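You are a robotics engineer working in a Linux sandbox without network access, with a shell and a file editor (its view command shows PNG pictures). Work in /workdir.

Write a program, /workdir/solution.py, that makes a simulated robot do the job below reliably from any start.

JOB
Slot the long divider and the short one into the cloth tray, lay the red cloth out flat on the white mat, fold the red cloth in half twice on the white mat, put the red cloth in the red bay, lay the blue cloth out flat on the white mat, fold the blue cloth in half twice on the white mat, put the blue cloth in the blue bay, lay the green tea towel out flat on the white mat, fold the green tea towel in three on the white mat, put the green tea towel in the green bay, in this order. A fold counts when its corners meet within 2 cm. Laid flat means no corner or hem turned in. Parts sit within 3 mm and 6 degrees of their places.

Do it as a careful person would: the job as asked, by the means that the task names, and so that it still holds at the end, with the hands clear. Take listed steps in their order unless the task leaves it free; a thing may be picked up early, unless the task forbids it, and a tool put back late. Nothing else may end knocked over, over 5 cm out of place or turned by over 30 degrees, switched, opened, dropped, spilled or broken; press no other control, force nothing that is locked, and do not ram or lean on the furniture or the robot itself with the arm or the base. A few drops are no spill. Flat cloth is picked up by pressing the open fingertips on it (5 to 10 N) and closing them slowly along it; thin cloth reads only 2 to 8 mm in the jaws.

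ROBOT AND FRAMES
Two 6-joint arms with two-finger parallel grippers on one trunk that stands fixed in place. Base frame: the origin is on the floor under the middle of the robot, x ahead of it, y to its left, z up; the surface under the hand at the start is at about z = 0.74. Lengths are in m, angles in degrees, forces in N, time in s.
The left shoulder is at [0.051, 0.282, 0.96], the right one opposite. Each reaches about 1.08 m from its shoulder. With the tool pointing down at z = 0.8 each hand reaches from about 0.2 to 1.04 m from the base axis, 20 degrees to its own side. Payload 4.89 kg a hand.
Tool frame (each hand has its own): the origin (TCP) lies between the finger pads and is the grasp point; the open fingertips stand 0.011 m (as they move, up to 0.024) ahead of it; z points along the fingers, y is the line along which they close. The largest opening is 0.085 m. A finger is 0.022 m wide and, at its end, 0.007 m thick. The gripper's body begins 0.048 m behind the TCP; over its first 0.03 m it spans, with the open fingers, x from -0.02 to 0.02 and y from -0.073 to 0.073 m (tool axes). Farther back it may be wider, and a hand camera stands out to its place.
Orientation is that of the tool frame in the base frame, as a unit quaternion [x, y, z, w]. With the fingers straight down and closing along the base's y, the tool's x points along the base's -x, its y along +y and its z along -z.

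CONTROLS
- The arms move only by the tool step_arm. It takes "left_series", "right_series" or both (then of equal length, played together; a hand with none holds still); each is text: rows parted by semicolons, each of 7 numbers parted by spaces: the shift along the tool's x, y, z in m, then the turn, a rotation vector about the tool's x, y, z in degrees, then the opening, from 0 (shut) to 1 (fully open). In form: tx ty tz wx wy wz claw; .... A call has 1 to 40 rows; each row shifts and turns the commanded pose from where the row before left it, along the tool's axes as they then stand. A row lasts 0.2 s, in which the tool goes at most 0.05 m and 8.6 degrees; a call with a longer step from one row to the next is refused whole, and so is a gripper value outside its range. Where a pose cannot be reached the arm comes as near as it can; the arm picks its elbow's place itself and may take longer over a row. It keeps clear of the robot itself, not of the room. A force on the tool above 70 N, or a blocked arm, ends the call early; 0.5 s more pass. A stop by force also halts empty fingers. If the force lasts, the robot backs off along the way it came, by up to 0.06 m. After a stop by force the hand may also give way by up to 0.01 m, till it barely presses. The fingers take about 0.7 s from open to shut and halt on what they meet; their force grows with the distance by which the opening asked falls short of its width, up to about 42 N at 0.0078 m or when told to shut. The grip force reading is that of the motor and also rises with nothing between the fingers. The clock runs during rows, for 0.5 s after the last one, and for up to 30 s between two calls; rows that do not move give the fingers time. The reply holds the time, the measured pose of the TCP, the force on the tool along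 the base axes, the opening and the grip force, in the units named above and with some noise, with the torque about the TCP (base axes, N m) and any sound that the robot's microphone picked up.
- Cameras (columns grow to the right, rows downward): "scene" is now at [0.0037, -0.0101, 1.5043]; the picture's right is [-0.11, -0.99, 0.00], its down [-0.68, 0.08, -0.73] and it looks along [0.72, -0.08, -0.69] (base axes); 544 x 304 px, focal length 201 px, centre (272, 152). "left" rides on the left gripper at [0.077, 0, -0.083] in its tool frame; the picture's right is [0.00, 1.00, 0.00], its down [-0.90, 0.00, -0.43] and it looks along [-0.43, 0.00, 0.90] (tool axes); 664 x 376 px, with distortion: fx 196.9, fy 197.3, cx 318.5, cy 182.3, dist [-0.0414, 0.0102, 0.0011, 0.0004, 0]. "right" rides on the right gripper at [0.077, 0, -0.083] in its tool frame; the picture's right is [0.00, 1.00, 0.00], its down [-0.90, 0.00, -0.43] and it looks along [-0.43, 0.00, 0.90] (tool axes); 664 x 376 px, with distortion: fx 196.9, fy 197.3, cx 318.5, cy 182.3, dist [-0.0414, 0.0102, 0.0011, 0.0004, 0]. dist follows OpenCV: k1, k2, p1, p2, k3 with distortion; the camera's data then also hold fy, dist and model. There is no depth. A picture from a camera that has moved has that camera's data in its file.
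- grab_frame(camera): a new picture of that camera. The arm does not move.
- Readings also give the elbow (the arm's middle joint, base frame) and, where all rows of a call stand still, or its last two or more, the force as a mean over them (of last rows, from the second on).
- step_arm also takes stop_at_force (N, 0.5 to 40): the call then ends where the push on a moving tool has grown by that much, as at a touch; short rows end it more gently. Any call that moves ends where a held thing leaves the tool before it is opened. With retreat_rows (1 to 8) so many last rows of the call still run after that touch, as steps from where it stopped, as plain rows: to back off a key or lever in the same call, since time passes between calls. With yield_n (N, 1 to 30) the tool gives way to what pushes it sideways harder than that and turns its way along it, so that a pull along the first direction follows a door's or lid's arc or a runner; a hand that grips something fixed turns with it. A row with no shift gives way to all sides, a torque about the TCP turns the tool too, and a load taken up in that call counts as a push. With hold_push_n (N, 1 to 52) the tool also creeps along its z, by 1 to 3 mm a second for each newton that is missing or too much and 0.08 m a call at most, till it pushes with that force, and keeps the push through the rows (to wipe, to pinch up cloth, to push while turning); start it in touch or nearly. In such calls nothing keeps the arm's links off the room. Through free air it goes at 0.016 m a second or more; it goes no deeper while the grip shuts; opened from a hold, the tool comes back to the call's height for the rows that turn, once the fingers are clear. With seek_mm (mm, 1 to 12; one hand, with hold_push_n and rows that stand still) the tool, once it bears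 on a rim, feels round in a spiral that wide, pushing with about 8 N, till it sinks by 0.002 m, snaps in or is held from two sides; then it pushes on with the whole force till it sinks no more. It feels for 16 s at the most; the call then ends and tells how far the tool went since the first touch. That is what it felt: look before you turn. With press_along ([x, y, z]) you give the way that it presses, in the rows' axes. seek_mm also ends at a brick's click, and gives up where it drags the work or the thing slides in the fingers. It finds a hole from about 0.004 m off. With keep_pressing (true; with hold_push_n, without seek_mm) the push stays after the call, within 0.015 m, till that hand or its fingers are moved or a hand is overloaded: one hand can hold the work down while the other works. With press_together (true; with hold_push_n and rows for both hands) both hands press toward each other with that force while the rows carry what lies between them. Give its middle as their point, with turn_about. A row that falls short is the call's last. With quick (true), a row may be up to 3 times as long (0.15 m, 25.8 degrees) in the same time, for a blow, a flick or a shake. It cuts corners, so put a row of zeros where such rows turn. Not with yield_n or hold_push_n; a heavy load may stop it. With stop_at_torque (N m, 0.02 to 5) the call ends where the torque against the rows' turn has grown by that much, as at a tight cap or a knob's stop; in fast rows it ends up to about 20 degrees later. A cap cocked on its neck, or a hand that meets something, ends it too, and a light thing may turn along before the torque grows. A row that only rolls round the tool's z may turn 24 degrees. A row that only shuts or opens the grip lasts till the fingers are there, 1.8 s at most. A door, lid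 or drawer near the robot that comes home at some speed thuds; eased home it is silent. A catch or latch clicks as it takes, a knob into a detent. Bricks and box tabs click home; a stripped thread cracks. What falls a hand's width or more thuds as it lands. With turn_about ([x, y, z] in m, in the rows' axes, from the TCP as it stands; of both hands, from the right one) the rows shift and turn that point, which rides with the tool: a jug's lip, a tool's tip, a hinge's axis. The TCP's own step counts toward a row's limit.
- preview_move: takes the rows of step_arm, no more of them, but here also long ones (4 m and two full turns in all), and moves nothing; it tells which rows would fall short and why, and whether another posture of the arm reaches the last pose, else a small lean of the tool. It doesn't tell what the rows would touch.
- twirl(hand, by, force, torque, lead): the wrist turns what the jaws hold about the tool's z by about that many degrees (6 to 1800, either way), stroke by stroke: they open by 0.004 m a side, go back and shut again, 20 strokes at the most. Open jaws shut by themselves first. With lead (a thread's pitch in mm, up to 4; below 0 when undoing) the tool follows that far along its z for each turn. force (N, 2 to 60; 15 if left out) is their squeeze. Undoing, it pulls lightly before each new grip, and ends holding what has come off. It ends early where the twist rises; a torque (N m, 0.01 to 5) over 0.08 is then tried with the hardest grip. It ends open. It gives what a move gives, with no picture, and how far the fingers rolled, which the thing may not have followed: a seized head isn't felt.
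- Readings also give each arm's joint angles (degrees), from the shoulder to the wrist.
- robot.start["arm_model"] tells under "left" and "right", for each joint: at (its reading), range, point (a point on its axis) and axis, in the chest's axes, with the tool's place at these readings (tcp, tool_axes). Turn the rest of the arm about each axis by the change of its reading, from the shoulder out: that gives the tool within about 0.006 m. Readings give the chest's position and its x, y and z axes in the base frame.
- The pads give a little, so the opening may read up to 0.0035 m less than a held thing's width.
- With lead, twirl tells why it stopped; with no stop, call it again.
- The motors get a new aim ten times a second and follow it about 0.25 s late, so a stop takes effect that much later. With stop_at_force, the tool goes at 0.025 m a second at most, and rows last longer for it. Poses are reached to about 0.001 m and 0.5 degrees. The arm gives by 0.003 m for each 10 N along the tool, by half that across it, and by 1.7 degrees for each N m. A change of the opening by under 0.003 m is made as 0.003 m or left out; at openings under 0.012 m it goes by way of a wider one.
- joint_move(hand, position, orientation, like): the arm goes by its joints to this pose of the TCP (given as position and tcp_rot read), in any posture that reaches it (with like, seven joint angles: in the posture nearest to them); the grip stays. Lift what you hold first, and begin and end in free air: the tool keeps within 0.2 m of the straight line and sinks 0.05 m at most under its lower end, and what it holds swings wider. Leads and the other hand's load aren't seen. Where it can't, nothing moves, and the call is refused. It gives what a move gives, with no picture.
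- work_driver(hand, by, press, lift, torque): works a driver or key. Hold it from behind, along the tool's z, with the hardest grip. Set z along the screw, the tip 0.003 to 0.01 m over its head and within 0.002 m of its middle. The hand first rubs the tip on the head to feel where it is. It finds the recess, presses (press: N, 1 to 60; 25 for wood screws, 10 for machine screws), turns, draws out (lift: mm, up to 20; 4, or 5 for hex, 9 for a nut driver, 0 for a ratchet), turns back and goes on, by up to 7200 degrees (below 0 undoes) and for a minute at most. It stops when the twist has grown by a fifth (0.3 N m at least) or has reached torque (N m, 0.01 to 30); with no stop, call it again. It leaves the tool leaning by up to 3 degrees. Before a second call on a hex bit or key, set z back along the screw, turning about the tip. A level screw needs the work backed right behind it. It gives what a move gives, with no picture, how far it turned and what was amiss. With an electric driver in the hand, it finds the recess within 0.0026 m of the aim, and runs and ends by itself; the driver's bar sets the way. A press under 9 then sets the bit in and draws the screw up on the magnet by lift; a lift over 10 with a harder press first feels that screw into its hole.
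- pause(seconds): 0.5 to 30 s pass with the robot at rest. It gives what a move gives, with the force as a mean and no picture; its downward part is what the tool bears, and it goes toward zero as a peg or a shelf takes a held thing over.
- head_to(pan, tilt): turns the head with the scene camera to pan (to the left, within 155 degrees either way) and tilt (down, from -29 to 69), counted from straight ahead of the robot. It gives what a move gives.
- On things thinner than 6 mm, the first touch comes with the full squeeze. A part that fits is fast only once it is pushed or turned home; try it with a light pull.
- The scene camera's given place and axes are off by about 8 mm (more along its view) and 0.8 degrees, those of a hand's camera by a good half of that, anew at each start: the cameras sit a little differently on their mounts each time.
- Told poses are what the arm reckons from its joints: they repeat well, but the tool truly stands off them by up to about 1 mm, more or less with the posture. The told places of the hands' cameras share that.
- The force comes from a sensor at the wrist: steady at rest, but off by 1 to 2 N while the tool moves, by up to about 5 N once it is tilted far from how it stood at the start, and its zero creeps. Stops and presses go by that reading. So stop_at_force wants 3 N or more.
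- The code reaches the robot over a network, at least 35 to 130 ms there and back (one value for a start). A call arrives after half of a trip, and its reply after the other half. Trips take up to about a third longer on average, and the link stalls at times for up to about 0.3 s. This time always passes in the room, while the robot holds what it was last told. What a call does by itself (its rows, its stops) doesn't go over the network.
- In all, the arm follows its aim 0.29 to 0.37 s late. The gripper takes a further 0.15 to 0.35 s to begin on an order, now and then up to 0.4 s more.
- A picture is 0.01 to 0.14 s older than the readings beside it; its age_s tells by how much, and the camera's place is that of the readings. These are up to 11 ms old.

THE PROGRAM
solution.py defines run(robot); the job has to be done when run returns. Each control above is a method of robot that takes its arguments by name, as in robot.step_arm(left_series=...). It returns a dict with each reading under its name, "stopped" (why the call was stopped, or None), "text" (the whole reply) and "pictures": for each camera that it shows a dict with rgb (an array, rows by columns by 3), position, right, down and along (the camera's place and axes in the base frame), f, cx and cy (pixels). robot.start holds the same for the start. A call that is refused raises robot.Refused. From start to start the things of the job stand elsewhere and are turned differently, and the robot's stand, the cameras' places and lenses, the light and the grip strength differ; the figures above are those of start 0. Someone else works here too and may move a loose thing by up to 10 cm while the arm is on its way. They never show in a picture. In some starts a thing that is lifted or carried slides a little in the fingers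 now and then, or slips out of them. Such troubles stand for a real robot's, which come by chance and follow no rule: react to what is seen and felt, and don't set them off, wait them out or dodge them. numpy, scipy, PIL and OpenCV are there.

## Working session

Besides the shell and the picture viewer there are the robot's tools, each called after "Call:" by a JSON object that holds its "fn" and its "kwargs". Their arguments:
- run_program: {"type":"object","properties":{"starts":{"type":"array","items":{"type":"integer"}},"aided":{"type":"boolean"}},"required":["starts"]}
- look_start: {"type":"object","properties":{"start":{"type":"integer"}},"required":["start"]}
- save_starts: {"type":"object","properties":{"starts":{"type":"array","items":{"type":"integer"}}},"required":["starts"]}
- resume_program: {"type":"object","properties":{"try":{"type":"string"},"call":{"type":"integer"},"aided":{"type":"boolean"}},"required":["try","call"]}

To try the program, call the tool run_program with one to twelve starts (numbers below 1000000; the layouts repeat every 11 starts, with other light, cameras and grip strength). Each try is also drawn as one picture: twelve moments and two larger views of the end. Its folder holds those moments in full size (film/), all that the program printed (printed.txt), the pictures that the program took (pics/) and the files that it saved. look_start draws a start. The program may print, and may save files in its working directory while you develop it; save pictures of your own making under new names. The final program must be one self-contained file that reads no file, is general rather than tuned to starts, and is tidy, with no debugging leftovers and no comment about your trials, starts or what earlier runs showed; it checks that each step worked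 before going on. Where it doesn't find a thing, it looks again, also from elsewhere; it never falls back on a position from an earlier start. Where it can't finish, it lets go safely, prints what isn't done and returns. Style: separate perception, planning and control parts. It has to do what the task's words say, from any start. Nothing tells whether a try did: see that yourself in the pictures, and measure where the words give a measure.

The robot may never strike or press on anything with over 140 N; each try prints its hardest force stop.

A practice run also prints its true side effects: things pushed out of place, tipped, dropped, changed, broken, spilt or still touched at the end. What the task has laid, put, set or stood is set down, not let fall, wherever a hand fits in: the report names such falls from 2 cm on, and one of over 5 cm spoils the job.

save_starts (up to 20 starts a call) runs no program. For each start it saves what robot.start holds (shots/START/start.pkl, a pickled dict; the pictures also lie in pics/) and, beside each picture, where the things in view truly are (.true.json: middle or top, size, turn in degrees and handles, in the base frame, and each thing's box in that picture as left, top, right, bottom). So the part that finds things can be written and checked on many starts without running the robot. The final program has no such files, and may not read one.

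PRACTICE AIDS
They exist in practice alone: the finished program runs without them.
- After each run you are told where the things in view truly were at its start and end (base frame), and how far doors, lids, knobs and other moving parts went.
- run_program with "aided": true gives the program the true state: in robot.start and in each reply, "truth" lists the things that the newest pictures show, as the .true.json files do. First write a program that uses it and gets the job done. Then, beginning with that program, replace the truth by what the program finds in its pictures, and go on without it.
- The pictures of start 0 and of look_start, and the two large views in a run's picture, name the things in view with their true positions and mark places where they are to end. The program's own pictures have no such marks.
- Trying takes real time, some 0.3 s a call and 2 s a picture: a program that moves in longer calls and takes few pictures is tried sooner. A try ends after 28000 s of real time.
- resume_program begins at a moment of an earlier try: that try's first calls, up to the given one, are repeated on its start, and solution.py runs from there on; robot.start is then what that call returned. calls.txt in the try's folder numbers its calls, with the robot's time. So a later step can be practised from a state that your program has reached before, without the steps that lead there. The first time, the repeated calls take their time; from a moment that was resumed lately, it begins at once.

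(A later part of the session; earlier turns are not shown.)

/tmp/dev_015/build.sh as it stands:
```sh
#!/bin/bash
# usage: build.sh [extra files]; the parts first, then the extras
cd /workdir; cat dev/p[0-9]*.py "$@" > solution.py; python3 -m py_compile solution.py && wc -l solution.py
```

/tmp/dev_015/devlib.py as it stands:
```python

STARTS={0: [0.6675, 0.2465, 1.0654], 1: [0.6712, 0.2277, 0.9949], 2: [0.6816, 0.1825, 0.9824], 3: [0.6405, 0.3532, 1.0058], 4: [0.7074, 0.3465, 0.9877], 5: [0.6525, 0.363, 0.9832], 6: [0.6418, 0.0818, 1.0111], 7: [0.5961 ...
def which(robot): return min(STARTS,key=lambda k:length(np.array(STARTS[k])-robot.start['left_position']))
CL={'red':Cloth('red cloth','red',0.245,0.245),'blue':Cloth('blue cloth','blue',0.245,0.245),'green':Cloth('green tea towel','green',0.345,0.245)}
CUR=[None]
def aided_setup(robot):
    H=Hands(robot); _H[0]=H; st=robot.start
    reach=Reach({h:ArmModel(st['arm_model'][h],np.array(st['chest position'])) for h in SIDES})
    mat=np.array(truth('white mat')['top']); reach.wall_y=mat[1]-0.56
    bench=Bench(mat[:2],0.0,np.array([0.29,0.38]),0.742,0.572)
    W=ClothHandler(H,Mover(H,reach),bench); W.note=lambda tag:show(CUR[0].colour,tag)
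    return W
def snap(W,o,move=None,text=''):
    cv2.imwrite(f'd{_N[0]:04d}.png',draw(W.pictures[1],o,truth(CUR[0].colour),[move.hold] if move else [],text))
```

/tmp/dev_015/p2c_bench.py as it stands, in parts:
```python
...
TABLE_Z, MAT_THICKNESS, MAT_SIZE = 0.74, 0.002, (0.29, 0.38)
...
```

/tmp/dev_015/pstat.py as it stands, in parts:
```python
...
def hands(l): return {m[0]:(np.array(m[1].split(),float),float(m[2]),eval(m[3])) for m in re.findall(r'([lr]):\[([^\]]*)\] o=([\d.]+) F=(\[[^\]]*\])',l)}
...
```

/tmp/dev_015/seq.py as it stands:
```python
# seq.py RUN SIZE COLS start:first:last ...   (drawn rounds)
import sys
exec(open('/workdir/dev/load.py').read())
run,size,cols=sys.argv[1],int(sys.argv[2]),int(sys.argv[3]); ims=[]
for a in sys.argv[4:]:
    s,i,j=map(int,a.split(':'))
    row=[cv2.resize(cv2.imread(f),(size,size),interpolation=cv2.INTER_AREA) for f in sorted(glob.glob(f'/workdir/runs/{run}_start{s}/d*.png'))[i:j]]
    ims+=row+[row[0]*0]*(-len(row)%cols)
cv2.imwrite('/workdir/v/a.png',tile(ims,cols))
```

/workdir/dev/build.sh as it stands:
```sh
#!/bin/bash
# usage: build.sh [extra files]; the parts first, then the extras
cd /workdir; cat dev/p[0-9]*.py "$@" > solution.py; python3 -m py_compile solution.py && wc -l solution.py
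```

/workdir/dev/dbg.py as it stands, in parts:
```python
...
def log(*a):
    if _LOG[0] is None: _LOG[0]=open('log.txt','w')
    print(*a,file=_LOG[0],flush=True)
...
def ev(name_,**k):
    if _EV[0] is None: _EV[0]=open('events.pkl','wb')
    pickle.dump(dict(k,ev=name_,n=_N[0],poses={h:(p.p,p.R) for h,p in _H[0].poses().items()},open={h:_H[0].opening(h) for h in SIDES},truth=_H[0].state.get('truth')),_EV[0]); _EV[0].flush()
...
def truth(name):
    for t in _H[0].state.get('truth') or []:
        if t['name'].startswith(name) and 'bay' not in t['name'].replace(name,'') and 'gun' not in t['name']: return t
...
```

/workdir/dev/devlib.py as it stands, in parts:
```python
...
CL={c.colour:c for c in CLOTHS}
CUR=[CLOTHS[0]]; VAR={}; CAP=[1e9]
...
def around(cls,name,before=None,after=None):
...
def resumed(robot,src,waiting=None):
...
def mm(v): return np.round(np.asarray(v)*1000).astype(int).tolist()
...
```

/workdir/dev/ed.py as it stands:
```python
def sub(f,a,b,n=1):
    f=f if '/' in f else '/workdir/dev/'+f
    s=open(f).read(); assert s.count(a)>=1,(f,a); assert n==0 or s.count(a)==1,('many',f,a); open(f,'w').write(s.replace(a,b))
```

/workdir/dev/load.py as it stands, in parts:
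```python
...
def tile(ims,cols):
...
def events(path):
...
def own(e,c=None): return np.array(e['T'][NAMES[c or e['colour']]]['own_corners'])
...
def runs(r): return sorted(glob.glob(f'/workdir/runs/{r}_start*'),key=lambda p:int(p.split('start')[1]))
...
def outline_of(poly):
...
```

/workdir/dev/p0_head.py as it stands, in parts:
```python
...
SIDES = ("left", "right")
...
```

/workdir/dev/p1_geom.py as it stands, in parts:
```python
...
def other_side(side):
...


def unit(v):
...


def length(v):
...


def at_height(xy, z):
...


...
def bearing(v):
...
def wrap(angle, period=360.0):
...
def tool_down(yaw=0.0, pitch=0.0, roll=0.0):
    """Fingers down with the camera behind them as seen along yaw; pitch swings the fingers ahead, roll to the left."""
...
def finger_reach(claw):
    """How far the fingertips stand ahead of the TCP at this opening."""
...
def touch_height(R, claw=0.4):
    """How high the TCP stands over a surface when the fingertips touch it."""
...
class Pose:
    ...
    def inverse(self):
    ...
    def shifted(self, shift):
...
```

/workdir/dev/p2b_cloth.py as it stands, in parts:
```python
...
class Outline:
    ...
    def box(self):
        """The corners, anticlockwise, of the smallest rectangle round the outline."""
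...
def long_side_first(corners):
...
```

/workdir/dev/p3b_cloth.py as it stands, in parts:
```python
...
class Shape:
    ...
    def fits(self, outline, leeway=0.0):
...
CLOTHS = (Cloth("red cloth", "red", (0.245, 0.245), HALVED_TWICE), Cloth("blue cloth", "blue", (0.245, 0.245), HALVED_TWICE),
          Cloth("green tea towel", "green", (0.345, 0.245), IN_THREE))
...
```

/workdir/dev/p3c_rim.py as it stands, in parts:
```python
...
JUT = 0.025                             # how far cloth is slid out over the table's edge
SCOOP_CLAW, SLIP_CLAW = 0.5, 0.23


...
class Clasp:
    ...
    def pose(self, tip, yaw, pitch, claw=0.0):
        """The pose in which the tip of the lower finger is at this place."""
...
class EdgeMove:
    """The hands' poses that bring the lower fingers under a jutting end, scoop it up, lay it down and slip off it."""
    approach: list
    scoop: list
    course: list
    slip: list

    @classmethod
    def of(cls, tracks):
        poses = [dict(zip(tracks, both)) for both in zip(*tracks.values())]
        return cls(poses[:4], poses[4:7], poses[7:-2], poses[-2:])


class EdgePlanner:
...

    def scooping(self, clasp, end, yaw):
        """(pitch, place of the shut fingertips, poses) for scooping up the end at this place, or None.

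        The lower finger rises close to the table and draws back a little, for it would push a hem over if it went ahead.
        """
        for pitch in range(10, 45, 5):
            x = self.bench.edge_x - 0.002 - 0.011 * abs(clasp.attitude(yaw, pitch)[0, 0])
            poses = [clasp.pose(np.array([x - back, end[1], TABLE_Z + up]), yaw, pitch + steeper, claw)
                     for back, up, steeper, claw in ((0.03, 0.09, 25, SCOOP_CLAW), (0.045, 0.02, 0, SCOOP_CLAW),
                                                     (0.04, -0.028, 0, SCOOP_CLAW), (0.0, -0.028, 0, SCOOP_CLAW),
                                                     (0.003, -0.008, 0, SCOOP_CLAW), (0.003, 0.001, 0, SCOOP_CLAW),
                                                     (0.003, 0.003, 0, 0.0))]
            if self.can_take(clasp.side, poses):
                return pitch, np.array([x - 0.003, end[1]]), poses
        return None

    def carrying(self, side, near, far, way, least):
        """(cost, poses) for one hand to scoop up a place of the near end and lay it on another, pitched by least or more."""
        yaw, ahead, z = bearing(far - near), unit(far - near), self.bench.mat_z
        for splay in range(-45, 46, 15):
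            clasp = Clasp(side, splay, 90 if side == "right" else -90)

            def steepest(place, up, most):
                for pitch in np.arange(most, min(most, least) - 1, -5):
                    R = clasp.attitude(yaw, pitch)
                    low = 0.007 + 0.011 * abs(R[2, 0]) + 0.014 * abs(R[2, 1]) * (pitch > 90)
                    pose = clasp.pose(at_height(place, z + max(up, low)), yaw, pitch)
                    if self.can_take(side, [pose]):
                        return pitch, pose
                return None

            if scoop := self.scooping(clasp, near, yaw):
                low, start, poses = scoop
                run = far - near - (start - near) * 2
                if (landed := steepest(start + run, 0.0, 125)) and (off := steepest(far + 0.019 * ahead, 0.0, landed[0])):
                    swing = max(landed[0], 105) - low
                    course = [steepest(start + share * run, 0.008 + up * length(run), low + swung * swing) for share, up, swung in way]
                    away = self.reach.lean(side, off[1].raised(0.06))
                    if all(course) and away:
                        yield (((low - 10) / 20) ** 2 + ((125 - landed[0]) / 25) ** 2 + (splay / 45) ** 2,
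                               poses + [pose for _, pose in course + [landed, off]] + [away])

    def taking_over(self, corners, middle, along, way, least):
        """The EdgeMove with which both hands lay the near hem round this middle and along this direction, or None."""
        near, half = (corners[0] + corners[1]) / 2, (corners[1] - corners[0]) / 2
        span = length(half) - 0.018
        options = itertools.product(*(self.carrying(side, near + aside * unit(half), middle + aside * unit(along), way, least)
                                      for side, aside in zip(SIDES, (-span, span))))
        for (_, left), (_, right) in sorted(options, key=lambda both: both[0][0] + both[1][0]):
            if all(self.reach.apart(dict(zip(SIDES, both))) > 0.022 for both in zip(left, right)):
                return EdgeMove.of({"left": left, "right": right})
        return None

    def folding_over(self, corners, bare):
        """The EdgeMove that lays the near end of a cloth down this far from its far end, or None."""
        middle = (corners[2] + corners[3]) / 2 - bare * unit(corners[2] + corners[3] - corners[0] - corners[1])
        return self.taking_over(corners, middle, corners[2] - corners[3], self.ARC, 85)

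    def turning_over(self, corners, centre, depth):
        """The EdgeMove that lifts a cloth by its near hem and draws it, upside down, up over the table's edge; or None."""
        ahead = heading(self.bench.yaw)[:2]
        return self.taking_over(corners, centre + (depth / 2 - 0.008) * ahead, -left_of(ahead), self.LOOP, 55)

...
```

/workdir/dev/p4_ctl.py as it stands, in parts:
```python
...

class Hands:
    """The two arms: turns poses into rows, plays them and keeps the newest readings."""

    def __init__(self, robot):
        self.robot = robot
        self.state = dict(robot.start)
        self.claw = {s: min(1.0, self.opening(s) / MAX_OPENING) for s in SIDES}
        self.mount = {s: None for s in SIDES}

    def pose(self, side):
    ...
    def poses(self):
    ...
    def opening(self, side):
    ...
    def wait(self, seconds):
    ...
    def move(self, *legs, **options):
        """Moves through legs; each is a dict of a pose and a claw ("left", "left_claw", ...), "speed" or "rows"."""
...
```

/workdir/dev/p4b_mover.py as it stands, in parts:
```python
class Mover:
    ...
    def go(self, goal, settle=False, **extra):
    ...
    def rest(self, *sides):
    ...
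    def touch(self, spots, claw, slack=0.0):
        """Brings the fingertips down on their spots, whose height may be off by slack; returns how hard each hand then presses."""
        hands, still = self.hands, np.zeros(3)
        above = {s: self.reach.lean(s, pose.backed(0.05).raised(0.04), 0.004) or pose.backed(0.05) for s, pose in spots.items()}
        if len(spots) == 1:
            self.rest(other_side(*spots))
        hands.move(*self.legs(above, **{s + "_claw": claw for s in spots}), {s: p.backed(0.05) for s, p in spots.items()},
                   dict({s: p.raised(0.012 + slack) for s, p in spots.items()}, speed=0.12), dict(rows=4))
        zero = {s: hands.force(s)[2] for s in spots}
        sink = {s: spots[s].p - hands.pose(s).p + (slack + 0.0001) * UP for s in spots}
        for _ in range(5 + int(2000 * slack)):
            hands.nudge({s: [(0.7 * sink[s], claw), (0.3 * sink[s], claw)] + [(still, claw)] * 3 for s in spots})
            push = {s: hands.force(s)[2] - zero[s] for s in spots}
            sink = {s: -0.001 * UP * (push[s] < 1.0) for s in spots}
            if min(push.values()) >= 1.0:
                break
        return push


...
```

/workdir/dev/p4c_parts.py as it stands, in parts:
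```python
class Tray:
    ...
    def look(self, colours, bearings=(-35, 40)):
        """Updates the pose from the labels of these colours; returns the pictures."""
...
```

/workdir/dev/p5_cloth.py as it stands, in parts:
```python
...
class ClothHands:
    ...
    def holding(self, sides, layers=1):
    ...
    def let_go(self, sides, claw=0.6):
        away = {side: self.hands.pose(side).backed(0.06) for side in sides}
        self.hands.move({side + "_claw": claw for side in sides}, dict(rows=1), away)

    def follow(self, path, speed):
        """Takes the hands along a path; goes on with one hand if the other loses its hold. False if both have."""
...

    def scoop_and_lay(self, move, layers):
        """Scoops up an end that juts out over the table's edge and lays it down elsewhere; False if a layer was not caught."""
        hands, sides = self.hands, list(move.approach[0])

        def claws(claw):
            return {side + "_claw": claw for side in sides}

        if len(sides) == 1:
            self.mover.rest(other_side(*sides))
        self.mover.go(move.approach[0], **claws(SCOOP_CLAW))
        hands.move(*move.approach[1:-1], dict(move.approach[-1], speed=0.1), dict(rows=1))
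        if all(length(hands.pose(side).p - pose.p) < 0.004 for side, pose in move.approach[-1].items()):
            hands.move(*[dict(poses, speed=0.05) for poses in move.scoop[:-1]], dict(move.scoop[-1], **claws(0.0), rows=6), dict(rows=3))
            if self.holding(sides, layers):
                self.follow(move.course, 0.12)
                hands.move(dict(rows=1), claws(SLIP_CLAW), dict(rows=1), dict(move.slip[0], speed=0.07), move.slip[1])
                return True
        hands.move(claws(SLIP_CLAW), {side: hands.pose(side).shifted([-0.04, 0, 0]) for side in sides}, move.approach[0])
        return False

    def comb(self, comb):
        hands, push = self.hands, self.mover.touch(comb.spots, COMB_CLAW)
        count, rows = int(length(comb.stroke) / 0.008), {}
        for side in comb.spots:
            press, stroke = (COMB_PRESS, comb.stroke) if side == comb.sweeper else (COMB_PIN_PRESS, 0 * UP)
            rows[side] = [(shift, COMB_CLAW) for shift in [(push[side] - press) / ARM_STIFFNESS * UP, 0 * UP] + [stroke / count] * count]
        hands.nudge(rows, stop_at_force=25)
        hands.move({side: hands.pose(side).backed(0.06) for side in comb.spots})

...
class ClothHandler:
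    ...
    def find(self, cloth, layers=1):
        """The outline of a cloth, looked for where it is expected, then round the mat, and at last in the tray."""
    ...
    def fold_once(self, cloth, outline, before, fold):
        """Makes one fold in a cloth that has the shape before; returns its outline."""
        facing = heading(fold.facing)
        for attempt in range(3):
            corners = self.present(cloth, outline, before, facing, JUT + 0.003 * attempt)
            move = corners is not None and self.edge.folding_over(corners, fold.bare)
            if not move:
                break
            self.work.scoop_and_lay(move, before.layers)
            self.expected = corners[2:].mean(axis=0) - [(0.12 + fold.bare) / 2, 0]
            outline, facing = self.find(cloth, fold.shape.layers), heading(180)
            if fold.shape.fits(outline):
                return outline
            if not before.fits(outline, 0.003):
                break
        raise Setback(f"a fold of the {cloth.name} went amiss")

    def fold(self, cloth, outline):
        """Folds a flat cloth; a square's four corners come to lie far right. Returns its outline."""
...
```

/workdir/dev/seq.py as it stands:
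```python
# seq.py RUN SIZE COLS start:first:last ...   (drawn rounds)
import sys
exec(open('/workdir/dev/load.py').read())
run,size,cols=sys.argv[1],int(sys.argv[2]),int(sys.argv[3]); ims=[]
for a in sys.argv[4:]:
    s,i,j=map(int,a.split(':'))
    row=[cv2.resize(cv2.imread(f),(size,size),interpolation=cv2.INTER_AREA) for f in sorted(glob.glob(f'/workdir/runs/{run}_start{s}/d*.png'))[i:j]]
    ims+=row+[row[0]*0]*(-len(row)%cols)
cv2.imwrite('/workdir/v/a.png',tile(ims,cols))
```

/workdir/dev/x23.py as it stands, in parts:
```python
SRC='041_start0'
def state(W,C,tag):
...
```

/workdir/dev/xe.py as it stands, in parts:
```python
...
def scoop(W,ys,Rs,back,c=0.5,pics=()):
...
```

```bash
cd /workdir; grep -E "STATE|VIEW|no comb|real|Error" runs/042_start0/log.txt | cut -c1-160; python dev/seq.py 042 280 7 0:0:7
```

```text
  VIEW green 0.96 0.96 at [9, -2] box [342, 244] -89 true [229, 336, 236, 335] z [3, 16, 8, 16] top 16 T412
  STATE start ret [6, 13, 2, 6] z [3, 16, 8, 16]
  VIEW green 0.94 0.93 at [49, 49] box [344, 244] -90 true [229, 333, 237, 330] z [1, 12, 5, 15] top 15 T433
  STATE comb 1 ret [11, 7, 10, 8] z [1, 12, 5, 15]
  VIEW green 0.94 0.93 at [46, 48] box [346, 241] 90 true [231, 336, 237, 329] z [1, 12, 4, 16] top 16 T453
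  STATE comb 3 ret [13, 8, 6, 5] z [1, 12, 4, 16]
  VIEW green 0.94 0.93 at [47, 47] box [344, 243] -90 true [231, 336, 240, 330] z [1, 12, 2, 16] top 16 T474
  STATE comb 2 ret [11, 6, 6, 5] z [1, 12, 2, 16]
  VIEW green 0.93 0.92 at [79, 82] box [350, 242] 88 true [224, 333, 240, 328] z [1, 18, 4, 15] top 18 T505
  STATE comb 1 ret [14, 14, 9, 5] z [1, 18, 4, 15]
  VIEW green 0.94 0.92 at [78, 81] box [350, 242] 87 true [224, 334, 240, 328] z [1, 17, 4, 15] top 17 T533
  STATE comb 3 ret [14, 13, 9, 5] z [1, 17, 4, 15]
  VIEW green 0.94 0.92 at [78, 81] box [351, 242] 88 true [224, 334, 240, 328] z [1, 17, 4, 15] top 17 T553
  STATE waited ret [13, 13, 9, 5] z [1, 17, 4, 15]
real 553.0524513721466
```

View /workdir/v/a.png

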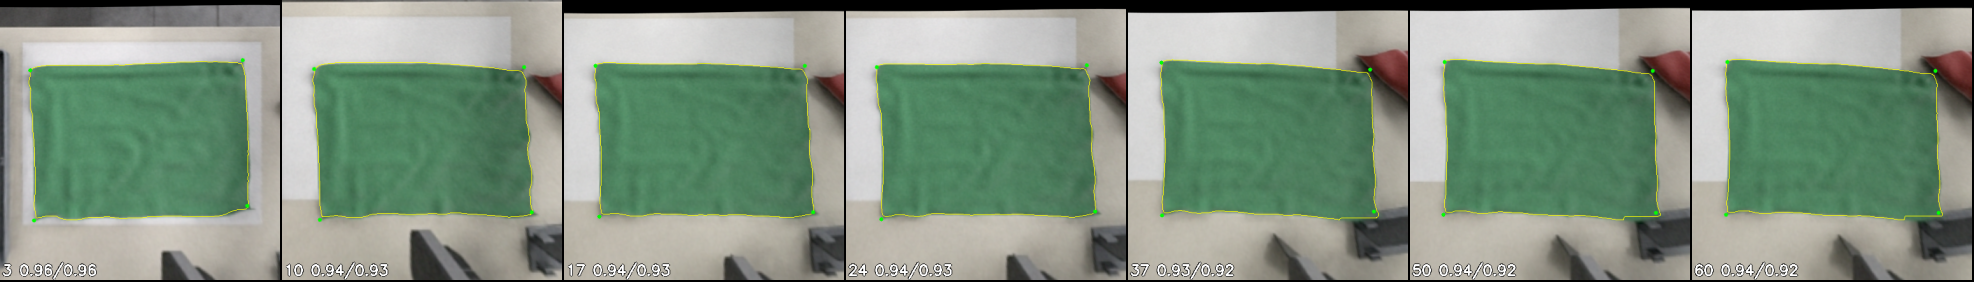

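```bash
cd /workdir; cat > /tmp/t43.py <<'EOF'
exec(open('/workdir/dev/load.py').read())
rows=[]
for run in sys.argv[1:]:
  for r in runs(run):
    E=events(r); seen=set()
    for i,e in enumerate(E):
        if e['ev']!='flat' or e['colour'] in seen: continue
        seen.add(e['colour'])
        v=[x for x in E[:i] if x['ev']=='view'][-1]; o=outline_of(v['points']); c=own(e)
        C=next(k for k in CLOTHS if k.colour==e['colour'])
        b=long_side_first(o.box()); al=unit(np.roll(b,-1,0)-b); full=np.tile(np.array(C.size)-0.005,2)[:,None]*al; ideal=o.centre+(np.roll(full,1,0)-full)/2
        ideal=ideal[[int(np.argmin(np.linalg.norm(ideal-p[:2],axis=1))) for p in c]]
        ret=np.linalg.norm(ideal-c[:,:2],axis=1)*1000; z=(c[:,2]-.743)*1000
        near=np.zeros((4,2)); dm=np.full(4,999.); over=0; nl=0
        for x in E[:i]:
            if x['ev']=='plan' and x.get('colour')==e['colour']:
                if x['what']=='lift':
                    nl+=1
                    d=np.min([np.linalg.norm(own(x)[:,:2]-p,axis=1) for p in x['places']],axis=0)*1000
                    near[:,int(x['kind']=='corner')]+=d<36; dm=np.minimum(dm,d)
                over+=x['what']=='over'
        for k in range(4): rows.append((k%2,near[k,0],near[k,1],dm[k],ret[k],z[k],over,nl,C.square))
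R=np.array(rows); d3=np.hypot(R[:,4],R[:,5])
for par in (0,1):
    for name,m in (('never<36',R[:,3]>=36),('never<50',R[:,3]>=50),('hem only 1',(R[:,1]==1)&(R[:,2]==0)),('hem only 2+',(R[:,1]>1)&(R[:,2]==0)),('corner only',(R[:,1]==0)&(R[:,2]>0)),('both',(R[:,1]>0)&(R[:,2]>0))):
        m=m&(R[:,0]==par)
        if m.any(): print(par,name,m.sum(),'ret %.1f z %.1f d3 %.1f'%(R[m,4].mean(),R[m,5].mean(),d3[m].mean()),'P(d3>15) %.2f'%(d3[m]>15).mean())
for lo,hi in ((0,4),(4,7),(7,12),(12,99)):
    for sq in (1,0):
        m=(R[:,7]>=lo)&(R[:,7]<hi)&(R[:,8]==sq)
        if m.any(): print('lifts',lo,hi,'sq',sq,m.sum(),'d3 %.1f'%d3[m].mean(),'P>15 %.2f'%(d3[m]>15).mean())
EOF
python /tmp/t43.py 035 036 037 038 039 040 041; ls runs | cut -c1-3 | uniq -c | tail -22 | tr '\n' ' '
```

```text
0 never<36 15 ret 3.6 z 2.3 d3 4.9 P(d3>15) 0.00
0 never<50 11 ret 3.5 z 2.1 d3 4.8 P(d3>15) 0.00
0 hem only 1 27 ret 4.8 z 5.2 d3 7.8 P(d3>15) 0.04
0 hem only 2+ 26 ret 5.6 z 5.1 d3 8.7 P(d3>15) 0.08
0 corner only 9 ret 3.4 z 3.6 d3 5.8 P(d3>15) 0.00
0 both 57 ret 4.8 z 5.3 d3 8.1 P(d3>15) 0.12
1 never<36 22 ret 6.9 z 3.7 d3 8.8 P(d3>15) 0.18
1 never<50 17 ret 7.4 z 4.7 d3 9.9 P(d3>15) 0.24
1 hem only 1 32 ret 8.2 z 6.8 d3 11.4 P(d3>15) 0.31
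1 hem only 2+ 43 ret 8.4 z 4.7 d3 11.0 P(d3>15) 0.30
1 corner only 4 ret 11.1 z 4.0 d3 12.3 P(d3>15) 0.25
1 both 33 ret 7.9 z 3.9 d3 9.5 P(d3>15) 0.27
lifts 0 4 sq 1 60 d3 6.9 P>15 0.07
lifts 0 4 sq 0 20 d3 11.2 P>15 0.35
lifts 4 7 sq 1 60 d3 7.8 P>15 0.08
lifts 4 7 sq 0 28 d3 11.9 P>15 0.29
lifts 7 12 sq 1 40 d3 7.9 P>15 0.12
lifts 7 12 sq 0 40 d3 10.9 P>15 0.25
lifts 12 99 sq 1 4 d3 12.0 P>15 0.50
lifts 12 99 sq 0 16 d3 11.3 P>15 0.38
      1 021       1 022       1 023       1 024       1 025       8 026       1 027      12 028       1 029       1 030      12 031       1 032       1 033       1 034       1 035       1 036       1 037      12 038       1 039      12 040      10 041       1 042 
```

```bash
cd /workdir; cat > dev/x24.py <<'EOF'
def peek(W,side,C,tag):
    W.hands.look(side); t=truth(C.name)
    log('  PEEK',tag,t and mm(np.array(t['own_corners'])-[0,0,0.742]))
def run(robot):
    W=resumed(robot,SRC); C=CL['green']; W.expected=W.bench.mat; H=W.hands
    try:
        o,c,ideal=state(W,C,'start')
        for k,force,hold in ((3,15,2),(1,15,2),(3,35,12),(1,35,12)):
            out=unit(unit(ideal[k]-ideal[k-1])+unit(ideal[k]-ideal[k-3])); h=ideal[k]-0.014*out
            side='left' if ideal[k][1]>W.bench.mat[1] else 'right'; W.mover.rest(other_side(side))
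            R=next(R for R in (tool_down(wrap(bearing(out)+90,180),p) for p in (0,15,30)) if W.reach.fits(side,Pose(at_height(ideal[k],0.77),R)) and W.reach.fits(side,Pose(at_height(ideal[k],0.83),R)))
            P=lambda a,z:Pose(at_height(h+(a-0.007)*out,0.742+z+touch_height(R,0.0)),R)
            W.mover.go({side:P(-0.012,0.06)},**{side+'_claw':0.0})
            H.move({side:P(-0.012,0.012)},dict(rows=3)); peek(W,side,C,'beside')
            H.move({side:P(0.003,0.011),'speed':0.02},{side:P(0.011,0.007),'speed':0.02},{side:P(0.014,0.003),'speed':0.02},dict(rows=2)); peek(W,side,C,'on')
            H.move({side:H.pose(side),'rows':int(5*min(hold,7))},hold_push_n=force,keep_pressing=True)
            if hold>7: H.wait(hold-7)
            peek(W,side,C,f'pressed {H.force(side)}')
            H.move({side:P(0.014,0.05),'speed':0.03},dict(rows=3)); peek(W,side,C,'lifted')
            o,c,ideal=state(W,C,f'press {k} {force}')
    except Exception: log(traceback.format_exc())
    log('real',time.time()-_T0)
EOF
dev/build.sh dev/dbg.py dev/devlib.py dev/x23.py dev/x24.py
```

```text
2980 solution.py
```

Call:
{"fn": "resume_program", "kwargs": {"try": "041_start0", "call": 118, "aided": true}}

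```text
start 0: the program ran to its end; ended at 370 s after 57 calls; force stops 0; side effects: none; picture: runs/043_start0/film.png
truly, at the start (base frame, m): long divider middle [1.071, 0.129, 0.765], turned 50.0 degrees; short divider middle [0.936, 0.209, 0.771], turned -85.0 degrees; red cloth middle [0.74, 0.204, 0.755], its own corners [[0.727, 0.285, 0.741], [0.707, 0.188, 0.753], [0.7, 0.096, 0.743], [0.718, 0.15, 0.743]], 27% lying open; white mat top [0.74, -0.08, 0.742], turned -90.0 degrees; red bay top [0.692, -0.37, 0.744], turned -90.0 degrees; blue cloth middle [0.834, 0.211, 0.757], its own corners [[0.847, 0.188, 0.741], [0.799, 0.135, 0.75], [0.886, 0.243, 0.766], [0.883, 0.247, 0.741]], 18% lying open; blue bay top [0.692, -0.53, 0.744], turned -90.0 degrees; green tea towel middle [0.708, 0.374, 0.757], its own corners [[0.766, 0.448, 0.751], [0.744, 0.371, 0.741], [0.687, 0.29, 0.745], [0.659, 0.414, 0.741]], 21% lying open; green bay top [0.851, -0.45, 0.744], turned -90.0 degrees; divider stand middle [0.958, 0.21, 0.751], turned -85.0 degrees; cloth tray middle [0.77, -0.45, 0.757], turned -90.0 degrees; red tape gun middle [0.764, 0.554, 0.769], turned 10.0 degrees
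truly, at the end (base frame, m): long divider middle [1.071, 0.129, 0.765], turned 50.0 degrees; short divider middle [0.936, 0.209, 0.771], turned -85.0 degrees; red cloth middle [0.725, 0.256, 0.758], its own corners [[0.714, 0.289, 0.741], [0.715, 0.2, 0.758], [0.687, 0.14, 0.742], [0.697, 0.324, 0.741]], 24% lying open; white mat top [0.74, -0.08, 0.742], turned -90.0 degrees; red bay top [0.692, -0.37, 0.744], turned -90.0 degrees; blue cloth middle [0.74, 0.404, 0.76], its own corners [[0.686, 0.416, 0.754], [0.736, 0.336, 0.741], [0.814, 0.418, 0.761], [0.756, 0.444, 0.741]], 20% lying open; blue bay top [0.692, -0.53, 0.744], turned -90.0 degrees; green tea towel middle [0.75, -0.084, 0.744], its own corners [[0.624, 0.08, 0.745], [0.862, 0.088, 0.757], [0.875, -0.249, 0.75], [0.639, -0.256, 0.756]], 96% lying open; green bay top [0.851, -0.45, 0.744], turned -90.0 degrees; cloth tray middle [0.77, -0.45, 0.757], turned -90.0 degrees; divider stand middle [0.958, 0.21, 0.751], turned -85.0 degrees
```

```bash
cd /workdir; grep -E "STATE|PEEK|real|Error" runs/043_start0/log.txt | cut -c1-160
```

```text
  STATE start ret [6, 13, 2, 6] z [3, 16, 8, 16]
  PEEK beside [[623, 79, 3], [852, 86, 16], [875, -249, 8], [639, -255, 16]]
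  PEEK on [[623, 79, 3], [852, 86, 16], [875, -249, 8], [636, -261, 2]]
  PEEK pressed [-2.8 -1.5 15.3] [[623, 79, 3], [852, 86, 16], [875, -249, 8], [637, -261, 0]]
  PEEK lifted [[623, 79, 3], [852, 86, 16], [875, -249, 8], [639, -256, 15]]
  STATE press 3 15 ret [6, 13, 2, 6] z [3, 16, 8, 15]
  PEEK beside [[623, 79, 3], [852, 86, 16], [875, -249, 8], [639, -256, 15]]
  PEEK on [[623, 79, 3], [870, 88, 2], [875, -249, 8], [639, -256, 15]]
  PEEK pressed [-2.4 -0.5 14.2] [[624, 80, 3], [871, 88, 0], [875, -249, 8], [639, -256, 15]]
  PEEK lifted [[623, 80, 3], [861, 88, 15], [875, -249, 8], [639, -256, 15]]
  STATE press 1 15 ret [6, 5, 2, 6] z [3, 15, 8, 15]
  PEEK beside [[623, 80, 3], [861, 88, 15], [875, -249, 8], [639, -256, 15]]
  PEEK on [[623, 80, 3], [861, 88, 15], [875, -249, 8], [636, -261, 2]]
  PEEK pressed [-4.9 -2.2 33.2] [[623, 80, 3], [861, 88, 15], [875, -249, 8], [638, -261, 0]]
  PEEK lifted [[623, 80, 3], [861, 88, 15], [875, -249, 8], [639, -256, 14]]
  STATE press 3 35 ret [6, 5, 2, 6] z [3, 15, 8, 14]
  PEEK beside [[623, 80, 3], [861, 88, 15], [875, -249, 8], [639, -256, 14]]
  PEEK on [[623, 80, 3], [870, 89, 2], [875, -249, 8], [639, -256, 14]]
  PEEK pressed [-5.6  1.  35.1] [[624, 80, 3], [871, 88, 0], [875, -249, 8], [639, -256, 14]]
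  PEEK lifted [[624, 80, 3], [862, 88, 15], [875, -249, 8], [639, -256, 14]]
  STATE press 1 35 ret [6, 5, 2, 7] z [3, 15, 8, 14]
real 143.29947924613953
```

```bash
cd /workdir; tar czf bak/dev_041.tgz dev; cat > /tmp/e3.py <<'EOF'
exec(open('/workdir/dev/ed.py').read())
f='p3c_rim.py'
sub(f,'''SCOOP_CLAW, SLIP_CLAW = 0.5, 0.23
''','''STROKE = 0.028                          # how far loosely closed fingers stroke along a hem to its corner
SCOOP_CLAW, STROKE_CLAW, SLIP_CLAW = 0.5, 0.06, 0.23
''')
sub(f,'''    """The hands' poses that bring the lower fingers under a jutting end, scoop it up, lay it down and slip off it."""
    approach: list
    scoop: list
''','''    """The hands' poses that bring the lower fingers under a jutting end, scoop it up, stroke it, lay it down and slip off it."""
    approach: list
    scoop: list
    stroke: list
''')
sub(f,"return cls(poses[:4], poses[4:7], poses[7:-2], poses[-2:])","return cls(poses[:4], poses[4:6], poses[6:9], poses[9:-2], poses[-2:])")
sub(f,'''    def scooping(self, clasp, end, yaw):
        """(pitch, place of the shut fingertips, poses) for scooping up the end at this place, or None.
''','''    def scooping(self, clasp, end, yaw, stroke=0.0):
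        """(pitch, place of the shut fingertips, poses) for scooping up the end at this place after a stroke to the left, or None.
''')
sub(f,'''            poses = [clasp.pose(np.array([x - back, end[1], TABLE_Z + up]), yaw, pitch + steeper, claw)
                     for back, up, steeper, claw in ((0.03, 0.09, 25, SCOOP_CLAW), (0.045, 0.02, 0, SCOOP_CLAW),
                                                     (0.04, -0.028, 0, SCOOP_CLAW), (0.0, -0.028, 0, SCOOP_CLAW),
                                                     (0.003, -0.008, 0, SCOOP_CLAW), (0.003, 0.001, 0, SCOOP_CLAW),
                                                     (0.003, 0.003, 0, 0.0))]
''','''            poses = [clasp.pose(np.array([x - back, end[1] - stroke, TABLE_Z + up]), yaw, pitch + steeper, SCOOP_CLAW)
                     for back, up, steeper in ((0.03, 0.09, 25), (0.045, 0.02, 0), (0.04, -0.028, 0), (0.0, -0.028, 0),
                                               (0.003, -0.008, 0), (0.003, 0.001, 0))]
            poses += [clasp.pose(np.array([x - 0.003, end[1] - aside, TABLE_Z + up]), yaw, pitch, claw)
                      for aside, up, claw in ((stroke, 0.001, STROKE_CLAW), (0.0, 0.001, STROKE_CLAW), (0.0, 0.003, 0.0))]
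''')
sub(f,"def carrying(self, side, near, far, way, least):","def carrying(self, side, near, far, way, least, stroke):")
sub(f,"if scoop := self.scooping(clasp, near, yaw):\n                low,","if scoop := self.scooping(clasp, near, yaw, stroke):\n                low,")
sub(f,"def taking_over(self, corners, middle, along, way, least):","def taking_over(self, corners, middle, along, way, least, stroke):")
sub(f,'''self.carrying(side, near + aside * unit(half), middle + aside * unit(along), way, least)
                                      for side, aside in zip(SIDES, (-span, span))))''','''self.carrying(side, near - left * span * unit(half), middle - left * span * unit(along),
                                                    way, least, left * stroke) for side, left in zip(SIDES, (1, -1))))''')
sub(f,"def folding_over(self, corners, bare):","def folding_over(self, corners, bare, stroke):")
sub(f,"self.ARC, 85)","self.ARC, 85, stroke)")
sub(f,"self.LOOP, 55)","self.LOOP, 55, STROKE)")
f='p5_cloth.py'
s=open('/workdir/dev/'+f).read()
a=s.index('    def scoop_and_lay(self'); b=s.index('    def comb(self, comb)')
s=s[:a]+'''    def scoop(self, move, layers):
        """Scoops up an end that juts out over the table's edge; returns whether all its layers were caught."""
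        hands, sides = self.hands, list(move.approach[0])
        if len(sides) == 1:
            self.mover.rest(other_side(*sides))
        self.mover.go(move.approach[0], **claws(sides, SCOOP_CLAW))
        hands.move(*move.approach[1:-1], dict(move.approach[-1], speed=0.1), dict(rows=1))
        if any(length(hands.pose(side).p - pose.p) > 0.004 for side, pose in move.approach[-1].items()):
            return False
        narrowed, stroked, shut = move.stroke
        hands.move(*[dict(poses, speed=0.05) for poses in move.scoop], dict(narrowed, **claws(sides, STROKE_CLAW), rows=6), dict(rows=3),
                   dict(stroked, speed=0.03), dict(shut, **claws(sides, 0.0), rows=2), dict(rows=3))
        return self.holding(sides, layers)

    def back_off(self, move):
        """Lets go of an end that has been scooped up."""
        hands, sides = self.hands, list(move.approach[0])
        hands.move(claws(sides, SLIP_CLAW), {side: hands.pose(side).shifted([-0.04, 0, 0]) for side in sides}, move.approach[0])

    def scoop_and_lay(self, move, layers):
        """Scoops up an end and lays it down elsewhere; False if a layer was not caught."""
        if not self.scoop(move, layers):
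            self.back_off(move)
            return False
        self.follow(move.course, 0.12)
        self.hands.move(dict(rows=1), claws(move.slip[0], SLIP_CLAW), dict(rows=1), dict(move.slip[0], speed=0.07), move.slip[1])
        return True

'''+s[b:]
s=s.replace("self.edge.folding_over(corners, fold.bare)","self.edge.folding_over(corners, fold.bare, STROKE * (before.layers == 1))")
s=s.replace('''self.hands.move({side + "_claw": claw for side in sides}, dict(rows=1), away)''','''self.hands.move(claws(sides, claw), dict(rows=1), away)''')
open('/workdir/dev/'+f,'w').write(s)
sub('p4_ctl.py','''class Hands:
''','''def claws(sides, claw):
    """The leg of a move that brings the fingers of these hands to an opening."""
    return {side + "_claw": claw for side in sides}


class Hands:
''')
sub('p4b_mover.py','''**{s + "_claw": claw for s in spots})''','''**claws(spots, claw))''')
EOF
python /tmp/e3.py; sed -i 's/folding_over(tw(q,a),\(\.[0-9]*\))/folding_over(tw(q,a),\1,STROKE)/g' /tmp/t13.py; python /tmp/t13.py 2>&1 | grep -E "^my|f1|over|t1|t2"; grep -A8 "PLAN\|comb" runs/042_start0/log.txt | head -0; sed -n 5,14p runs/042_start0/log.txt | cut -c1-220
```

```text
my -0.03
  f1 ['l:10/0→115/-0 r:25/15→125/15', 'l:10/4→120/-2 r:26/19→121/13', 'l:20/-19→116/-13 r:20/11→124/17']
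  over ['l:15/-15→110/-15 r:25/15→110/15', 'l:20/-28→119/-31 r:15/2→105/-0', 'l:20/-16→105/-15 r:20/13→115/16'] 0.1
  over towel ['l:15/0→105/-0 r:20/-0→110/0', 'l:10/1→110/-0 r:20/1→110/-0', 'l:25/-16→110/-15 r:20/-1→110/0']
  t1 [0.719 0.012] ['l:20/-15→125/-15 r:20/15→125/15', 'l:20/-12→124/-17 r:20/18→126/13', 'l:25/-18→126/-13 r:10/-3→125/2']
  t2 [0.662 0.012] ['l:20/-15→125/-15 r:20/15→125/15', 'l:20/-12→124/-17 r:20/18→126/13', 'l:25/-18→126/-13 r:10/-3→125/2']
my -0.08
  f1 ['l:15/-30→125/-30 r:20/-0→125/0', 'l:10/-11→124/-17 r:25/4→120/-2', 'l:21/-34→122/-28 r:15/-4→125/2']
  over ['l:15/-30→110/-30 r:20/-0→110/0', 'l:15/-28→114/-31 r:20/1→110/-1', 'l:10/-17→105/-15 r:25/14→115/16'] 0.1
  over towel ['l:15/-15→110/-15 r:25/-0→115/0', 'l:15/-14→110/-15 r:20/-14→110/-15', 'l:15/-16→105/-15 r:25/-1→115/1']
  t1 [ 0.719 -0.038] ['l:10/-0→120/0 r:25/15→125/15', 'l:10/3→120/-1 r:25/18→126/13', 'l:15/-18→121/-13 r:20/12→124/17']
  t2 [ 0.662 -0.038] ['l:10/0→120/-0 r:25/15→125/15', 'l:10/3→125/-2 r:25/18→126/13', 'l:10/-3→115/1 r:20/12→124/17']
my -0.18
  f1 ['l:10/-30→125/-30 r:20/-15→125/-15', 'l:10/-11→119/-17 r:20/-11→119/-17', 'l:10/-34→117/-28 r:25/-4→125/2']
  over ['l:10/-30→105/-30 r:20/-15→110/-15', 'l:10/-28→109/-31 r:20/-14→110/-16', 'l:10/-32→106/-30 r:25/-1→115/1'] 0.1
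  over towel ['l:10/-30→110/-30 r:15/-30→115/-30', 'l:10/-14→105/-15 r:20/-29→109/-30', 'l:15/-31→106/-30 r:15/-31→116/-29']
  t1 [ 0.719 -0.138] ['l:10/-15→120/-15 r:25/-0→125/0', 'l:10/-12→119/-16 r:20/-12→124/-17', 'l:10/-18→116/-14 r:25/-3→125/2']
  t2 [ 0.662 -0.138] ['l:10/-15→120/-15 r:25/0→125/-0', 'l:10/-12→119/-16 r:20/-12→124/-17', 'l:10/-18→116/-14 r:25/-3→125/2']
my -0.28
  f1 ['l:10/-30→115/-30 r:15/-30→125/-30', 'l:10/-26→123/-32 r:19/-26→123/-32', 'l:10/-34→112/-29 r:26/-19→126/-13']
  over ['l:10/-45→110/-45 r:15/-30→115/-30', 'l:10/-43→114/-46 r:20/-29→109/-31', 'l:10/-47→107/-45 r:15/-32→116/-29'] 0.1
  over towel ['l:10/-45→110/-45 r:15/-45→120/-45', 'l:10/-44→114/-45 r:20/-44→119/-46', 'l:10/-46→106/-45 r:25/-31→121/-29']
  t1 [ 0.719 -0.238] ['l:10/-30→120/-30 r:20/-30→125/-30', 'l:10/-27→124/-32 r:19/-27→124/-32', 'l:10/-33→112/-29 r:15/-33→126/-28']
  t2 [ 0.662 -0.238] ['l:10/-30→120/-30 r:20/-30→125/-30', 'l:10/-27→124/-32 r:19/-27→124/-32', 'l:10/-33→112/-29 r:15/-33→126/-28']
my -0.38
  f1 ['l:10/-45→115/-45 r:30/-30→125/-30', 'l:10/-26→108/-31 r:34/-27→123/-32', 'l:10/-34→97/-30 r:26/-34→127/-28']
  over ['l:10/-45→95/-45 r:30/-30→120/-30', 'l:10/-43→93/-45 r:30/-29→114/-31', 'l:10/-47→92/-45 r:25/-31→121/-29'] 0.1
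  over towel ['l:10/-45→95/-45 r:30/-45→125/-45', 'l:10/-44→94/-45 r:29/-44→124/-46', 'l:10/-46→91/-45 r:26/-46→126/-44']
   NO SLIDE -90 Shape(size=(0.345, 0.245), layers=1, over=0.02, lopsided=False)
   NO SLIDE -90 Shape(size=(0.345, 0.245), layers=1, over=0.02, lopsided=False)
   NO SLIDE -90 Shape(size=(0.345, 0.245), layers=1, over=0.02, lopsided=False)
   NO SLIDE -90 Shape(size=(0.345, 0.245), layers=1, over=0.02, lopsided=False)
  t1 [ 0.719 -0.338] ['l:10/-45→120/-45 r:30/-30→125/-30', 'l:10/-27→108/-31 r:34/-28→124/-32', 'l:11/-48→113/-44 r:26/-33→126/-28']
  t2 [ 0.662 -0.338] ['l:10/-30→105/-30 r:30/-30→125/-30', 'l:10/-27→108/-31 r:34/-28→124/-32', 'l:11/-48→113/-44 r:26/-33→126/-28']
  STATE start ret [6, 13, 2, 6] z [3, 16, 8, 16]
[4] step_arm  2s t=277.5 l:[0.832 0.057 0.778] o=0.0116 F=[-0.2, 0.5, 0.3] r:[ 0.72  -0.059  0.778] o=0.0125 F=[0.1, -0.4, -1.3]  GAP 0.034 (11, 12)
[5] step_arm  2s t=279.2 l:[0.832 0.057 0.768] o=0.0116 F=[0.1, 0.1, 2.3] r:[ 0.723 -0.059  0.768] o=0.0125 F=[-0.7, -0.3, 1.9]  GAP 0.035 (11, 12)
[6] step_arm  7s t=282.8 l:[0.871 0.098 0.768] o=0.0119 F=[-3.4, -2.9, 0.5] r:[ 0.724 -0.058  0.767] o=0.0125 F=[2.1, 1.7, 3.8]  
[7] step_arm  3s t=284.0 l:[0.873 0.1   0.828] o=0.0116 F=[-0.8, -0.4, 1.2] r:[ 0.723 -0.059  0.824] o=0.0125 F=[0.1, -0.3, -1.8]  
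[8] step_arm  4s t=286.4 l:[0.749 0.052 1.033] o=0.0848 F=[0.0, -0.1, 1.4] r:[ 0.749 -0.218  1.032] o=0.0851 F=[0.6, -0.6, -1.7]  
[9] grab_frame left 1s t=286.4  
[10] grab_frame right 1s t=286.4  
  VIEW green 0.94 0.93 at [49, 49] box [344, 244] -90 true [229, 333, 237, 330] z [1, 12, 5, 15] top 15 T433
  STATE comb 1 ret [11, 7, 10, 8] z [1, 12, 5, 15]
```

```bash
cd /workdir; cat > dev/x25.py <<'EOF'
def _peek(K,r,move,layers):
    for s in move.approach[0]:
        K.hands.look(s)
    t=truth(CUR[0].name)
    if t:
        c=np.array(t['own_corners']); out=[]
        for s in move.approach[0]:
            P=K.hands.pose(s); l=P.inverse()@c; k=np.argsort(np.linalg.norm(l,axis=1))[:1+(layers==2)]
            out.append((s[0],k.tolist(),[mm(v-[0,0,finger_reach(0)]) for v in l[k]]))
        log('  HELD',out); ev('held',colour=CUR[0].colour,layers=layers,sides=list(move.approach[0]))
around(ClothHands,'scoop',after=_peek)
EOF
cat > dev/x26.py <<'EOF'
def run(robot):
    W=resumed(robot,'041_start0'); C=CL['green']; W.expected=W.bench.mat; H=W.hands
    try:
        W.fold(C,W.find(C))
    except Exception: log(traceback.format_exc())
    log('real',time.time()-_T0)
EOF
dev/build.sh dev/dbg.py dev/devlib.py dev/x25.py dev/x26.py
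```

```text
2973 solution.py
```

Call:
{"fn": "resume_program", "kwargs": {"try": "041_start0", "call": 118, "aided": true}}

```text
start 0: the program ran to its end; ended at 359 s after 38 calls; force stops 0; side effects: none; picture: runs/044_start0/film.png
truly, at the start (base frame, m): long divider middle [1.071, 0.129, 0.765], turned 50.0 degrees; short divider middle [0.936, 0.209, 0.771], turned -85.0 degrees; red cloth middle [0.74, 0.204, 0.755], its own corners [[0.727, 0.285, 0.741], [0.707, 0.188, 0.753], [0.7, 0.096, 0.743], [0.718, 0.15, 0.743]], 27% lying open; white mat top [0.74, -0.08, 0.742], turned -90.0 degrees; red bay top [0.692, -0.37, 0.744], turned -90.0 degrees; blue cloth middle [0.834, 0.211, 0.757], its own corners [[0.847, 0.188, 0.741], [0.799, 0.135, 0.75], [0.886, 0.243, 0.766], [0.883, 0.247, 0.741]], 18% lying open; blue bay top [0.692, -0.53, 0.744], turned -90.0 degrees; green tea towel middle [0.708, 0.374, 0.757], its own corners [[0.766, 0.448, 0.751], [0.744, 0.371, 0.741], [0.687, 0.29, 0.745], [0.659, 0.414, 0.741]], 21% lying open; green bay top [0.851, -0.45, 0.744], turned -90.0 degrees; divider stand middle [0.958, 0.21, 0.751], turned -85.0 degrees; cloth tray middle [0.77, -0.45, 0.757], turned -90.0 degrees; red tape gun middle [0.764, 0.554, 0.769], turned 10.0 degrees
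truly, at the end (base frame, m): long divider middle [1.071, 0.129, 0.765], turned 50.0 degrees; short divider middle [0.936, 0.209, 0.771], turned -85.0 degrees; red cloth middle [0.725, 0.256, 0.758], its own corners [[0.714, 0.289, 0.741], [0.715, 0.2, 0.758], [0.686, 0.14, 0.742], [0.697, 0.324, 0.741]], 24% lying open; white mat top [0.74, -0.08, 0.742], turned -90.0 degrees; red bay top [0.692, -0.37, 0.744], turned -90.0 degrees; blue cloth middle [0.74, 0.404, 0.76], its own corners [[0.686, 0.416, 0.754], [0.736, 0.336, 0.741], [0.814, 0.418, 0.761], [0.756, 0.444, 0.741]], 20% lying open; blue bay top [0.692, -0.53, 0.744], turned -90.0 degrees; green tea towel middle [0.716, -0.056, 0.747], its own corners [[0.656, 0.058, 0.767], [0.691, -0.181, 0.745], [0.779, -0.181, 0.748], [0.767, 0.053, 0.743]], 35% lying open; green bay top [0.851, -0.45, 0.744], turned -90.0 degrees; divider stand middle [0.958, 0.21, 0.751], turned -85.0 degrees; cloth tray middle [0.77, -0.45, 0.757], turned -90.0 degrees
```

```bash
cd /workdir; grep -E "VIEW|HELD|RES|SCOOP|real|Error|edge" runs/044_start0/log.txt | cut -c1-200; python - <<'EOF'
exec(open('/workdir/dev/load.py').read())
r='/workdir/runs/044_start0'; ims=[]
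for e in events(r):
    if e['ev']=='held':
        for k in (e['n']-1,e['n']):
            for f in glob.glob(f'{r}/g{k:04d}_*.png'):
                im=cv2.imread(f); im=(255*(im/255)**0.6).astype(np.uint8); ims.append(cv2.resize(im[130:290,240:400],None,fx=3,fy=3,interpolation=cv2.INTER_CUBIC))
ims+=[cv2.resize(cv2.imread(f),(480,480)) for f in sorted(glob.glob(r+'/d*.png'))[1:]]
cv2.imwrite('/workdir/v/a.png',tile(ims,4))
EOF
```

```text
  VIEW green 0.96 0.96 at [9, -2] box [342, 244] -89 true [229, 336, 236, 335] z [3, 16, 8, 16] top 16 T3
  VIEW green 0.94 0.92 at [-20, 41] box [340, 243] -1 true [226, 338, 236, 328] z [-13, 11, 8, 16] top 16 T21
  PLAN edge {'l': (10, -1), 'r': (24, 16)} end {'l': (array([0.759, 0.059, 0.777]), 30, 179), 'r': (array([ 0.764, -0.145,  0.778]), 38, 154)}
  HELD [('l', [1], [[20, 1, -18]]), ('r', [0], [[23, -5, -23]])]
  SCOOP 1 [1.7, 1.7] ok
  VIEW green 0.65 0.65 at [29, 38] box [248, 231] -89 true [242, 120, 235, 115] z [12, 3, 8, 15] top 15 T63
  VIEW green 0.62 0.60 at [-74, 38] box [249, 227] -89 true [240, 119, 229, 119] z [11, 3, 4, -25] top 13 T95
  PLAN edge {'l': (10, 2), 'r': (24, 19)} end {'l': (array([0.765, 0.061, 0.777]), 30, -178), 'r': (array([ 0.769, -0.141,  0.778]), 38, 157)}
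  HELD [('l', [3], [[-10, 0, -11]]), ('r', [2], [[47, 1, -23]])]
  SCOOP 1 [0.7, 1.7] ok
  VIEW green 0.35 0.33 at [-24, 25] box [257, 120] -81 true [243, 88, 234, 114] z [25, 3, 6, 1] top 27 T144
  RES L3 green 38 sides [242, 88, 234, 111]  [16 12 z25] [16 4 z3] [17 -9 z6] [-5 33 z1] box [257, 120]
real 143.67548203468323
```

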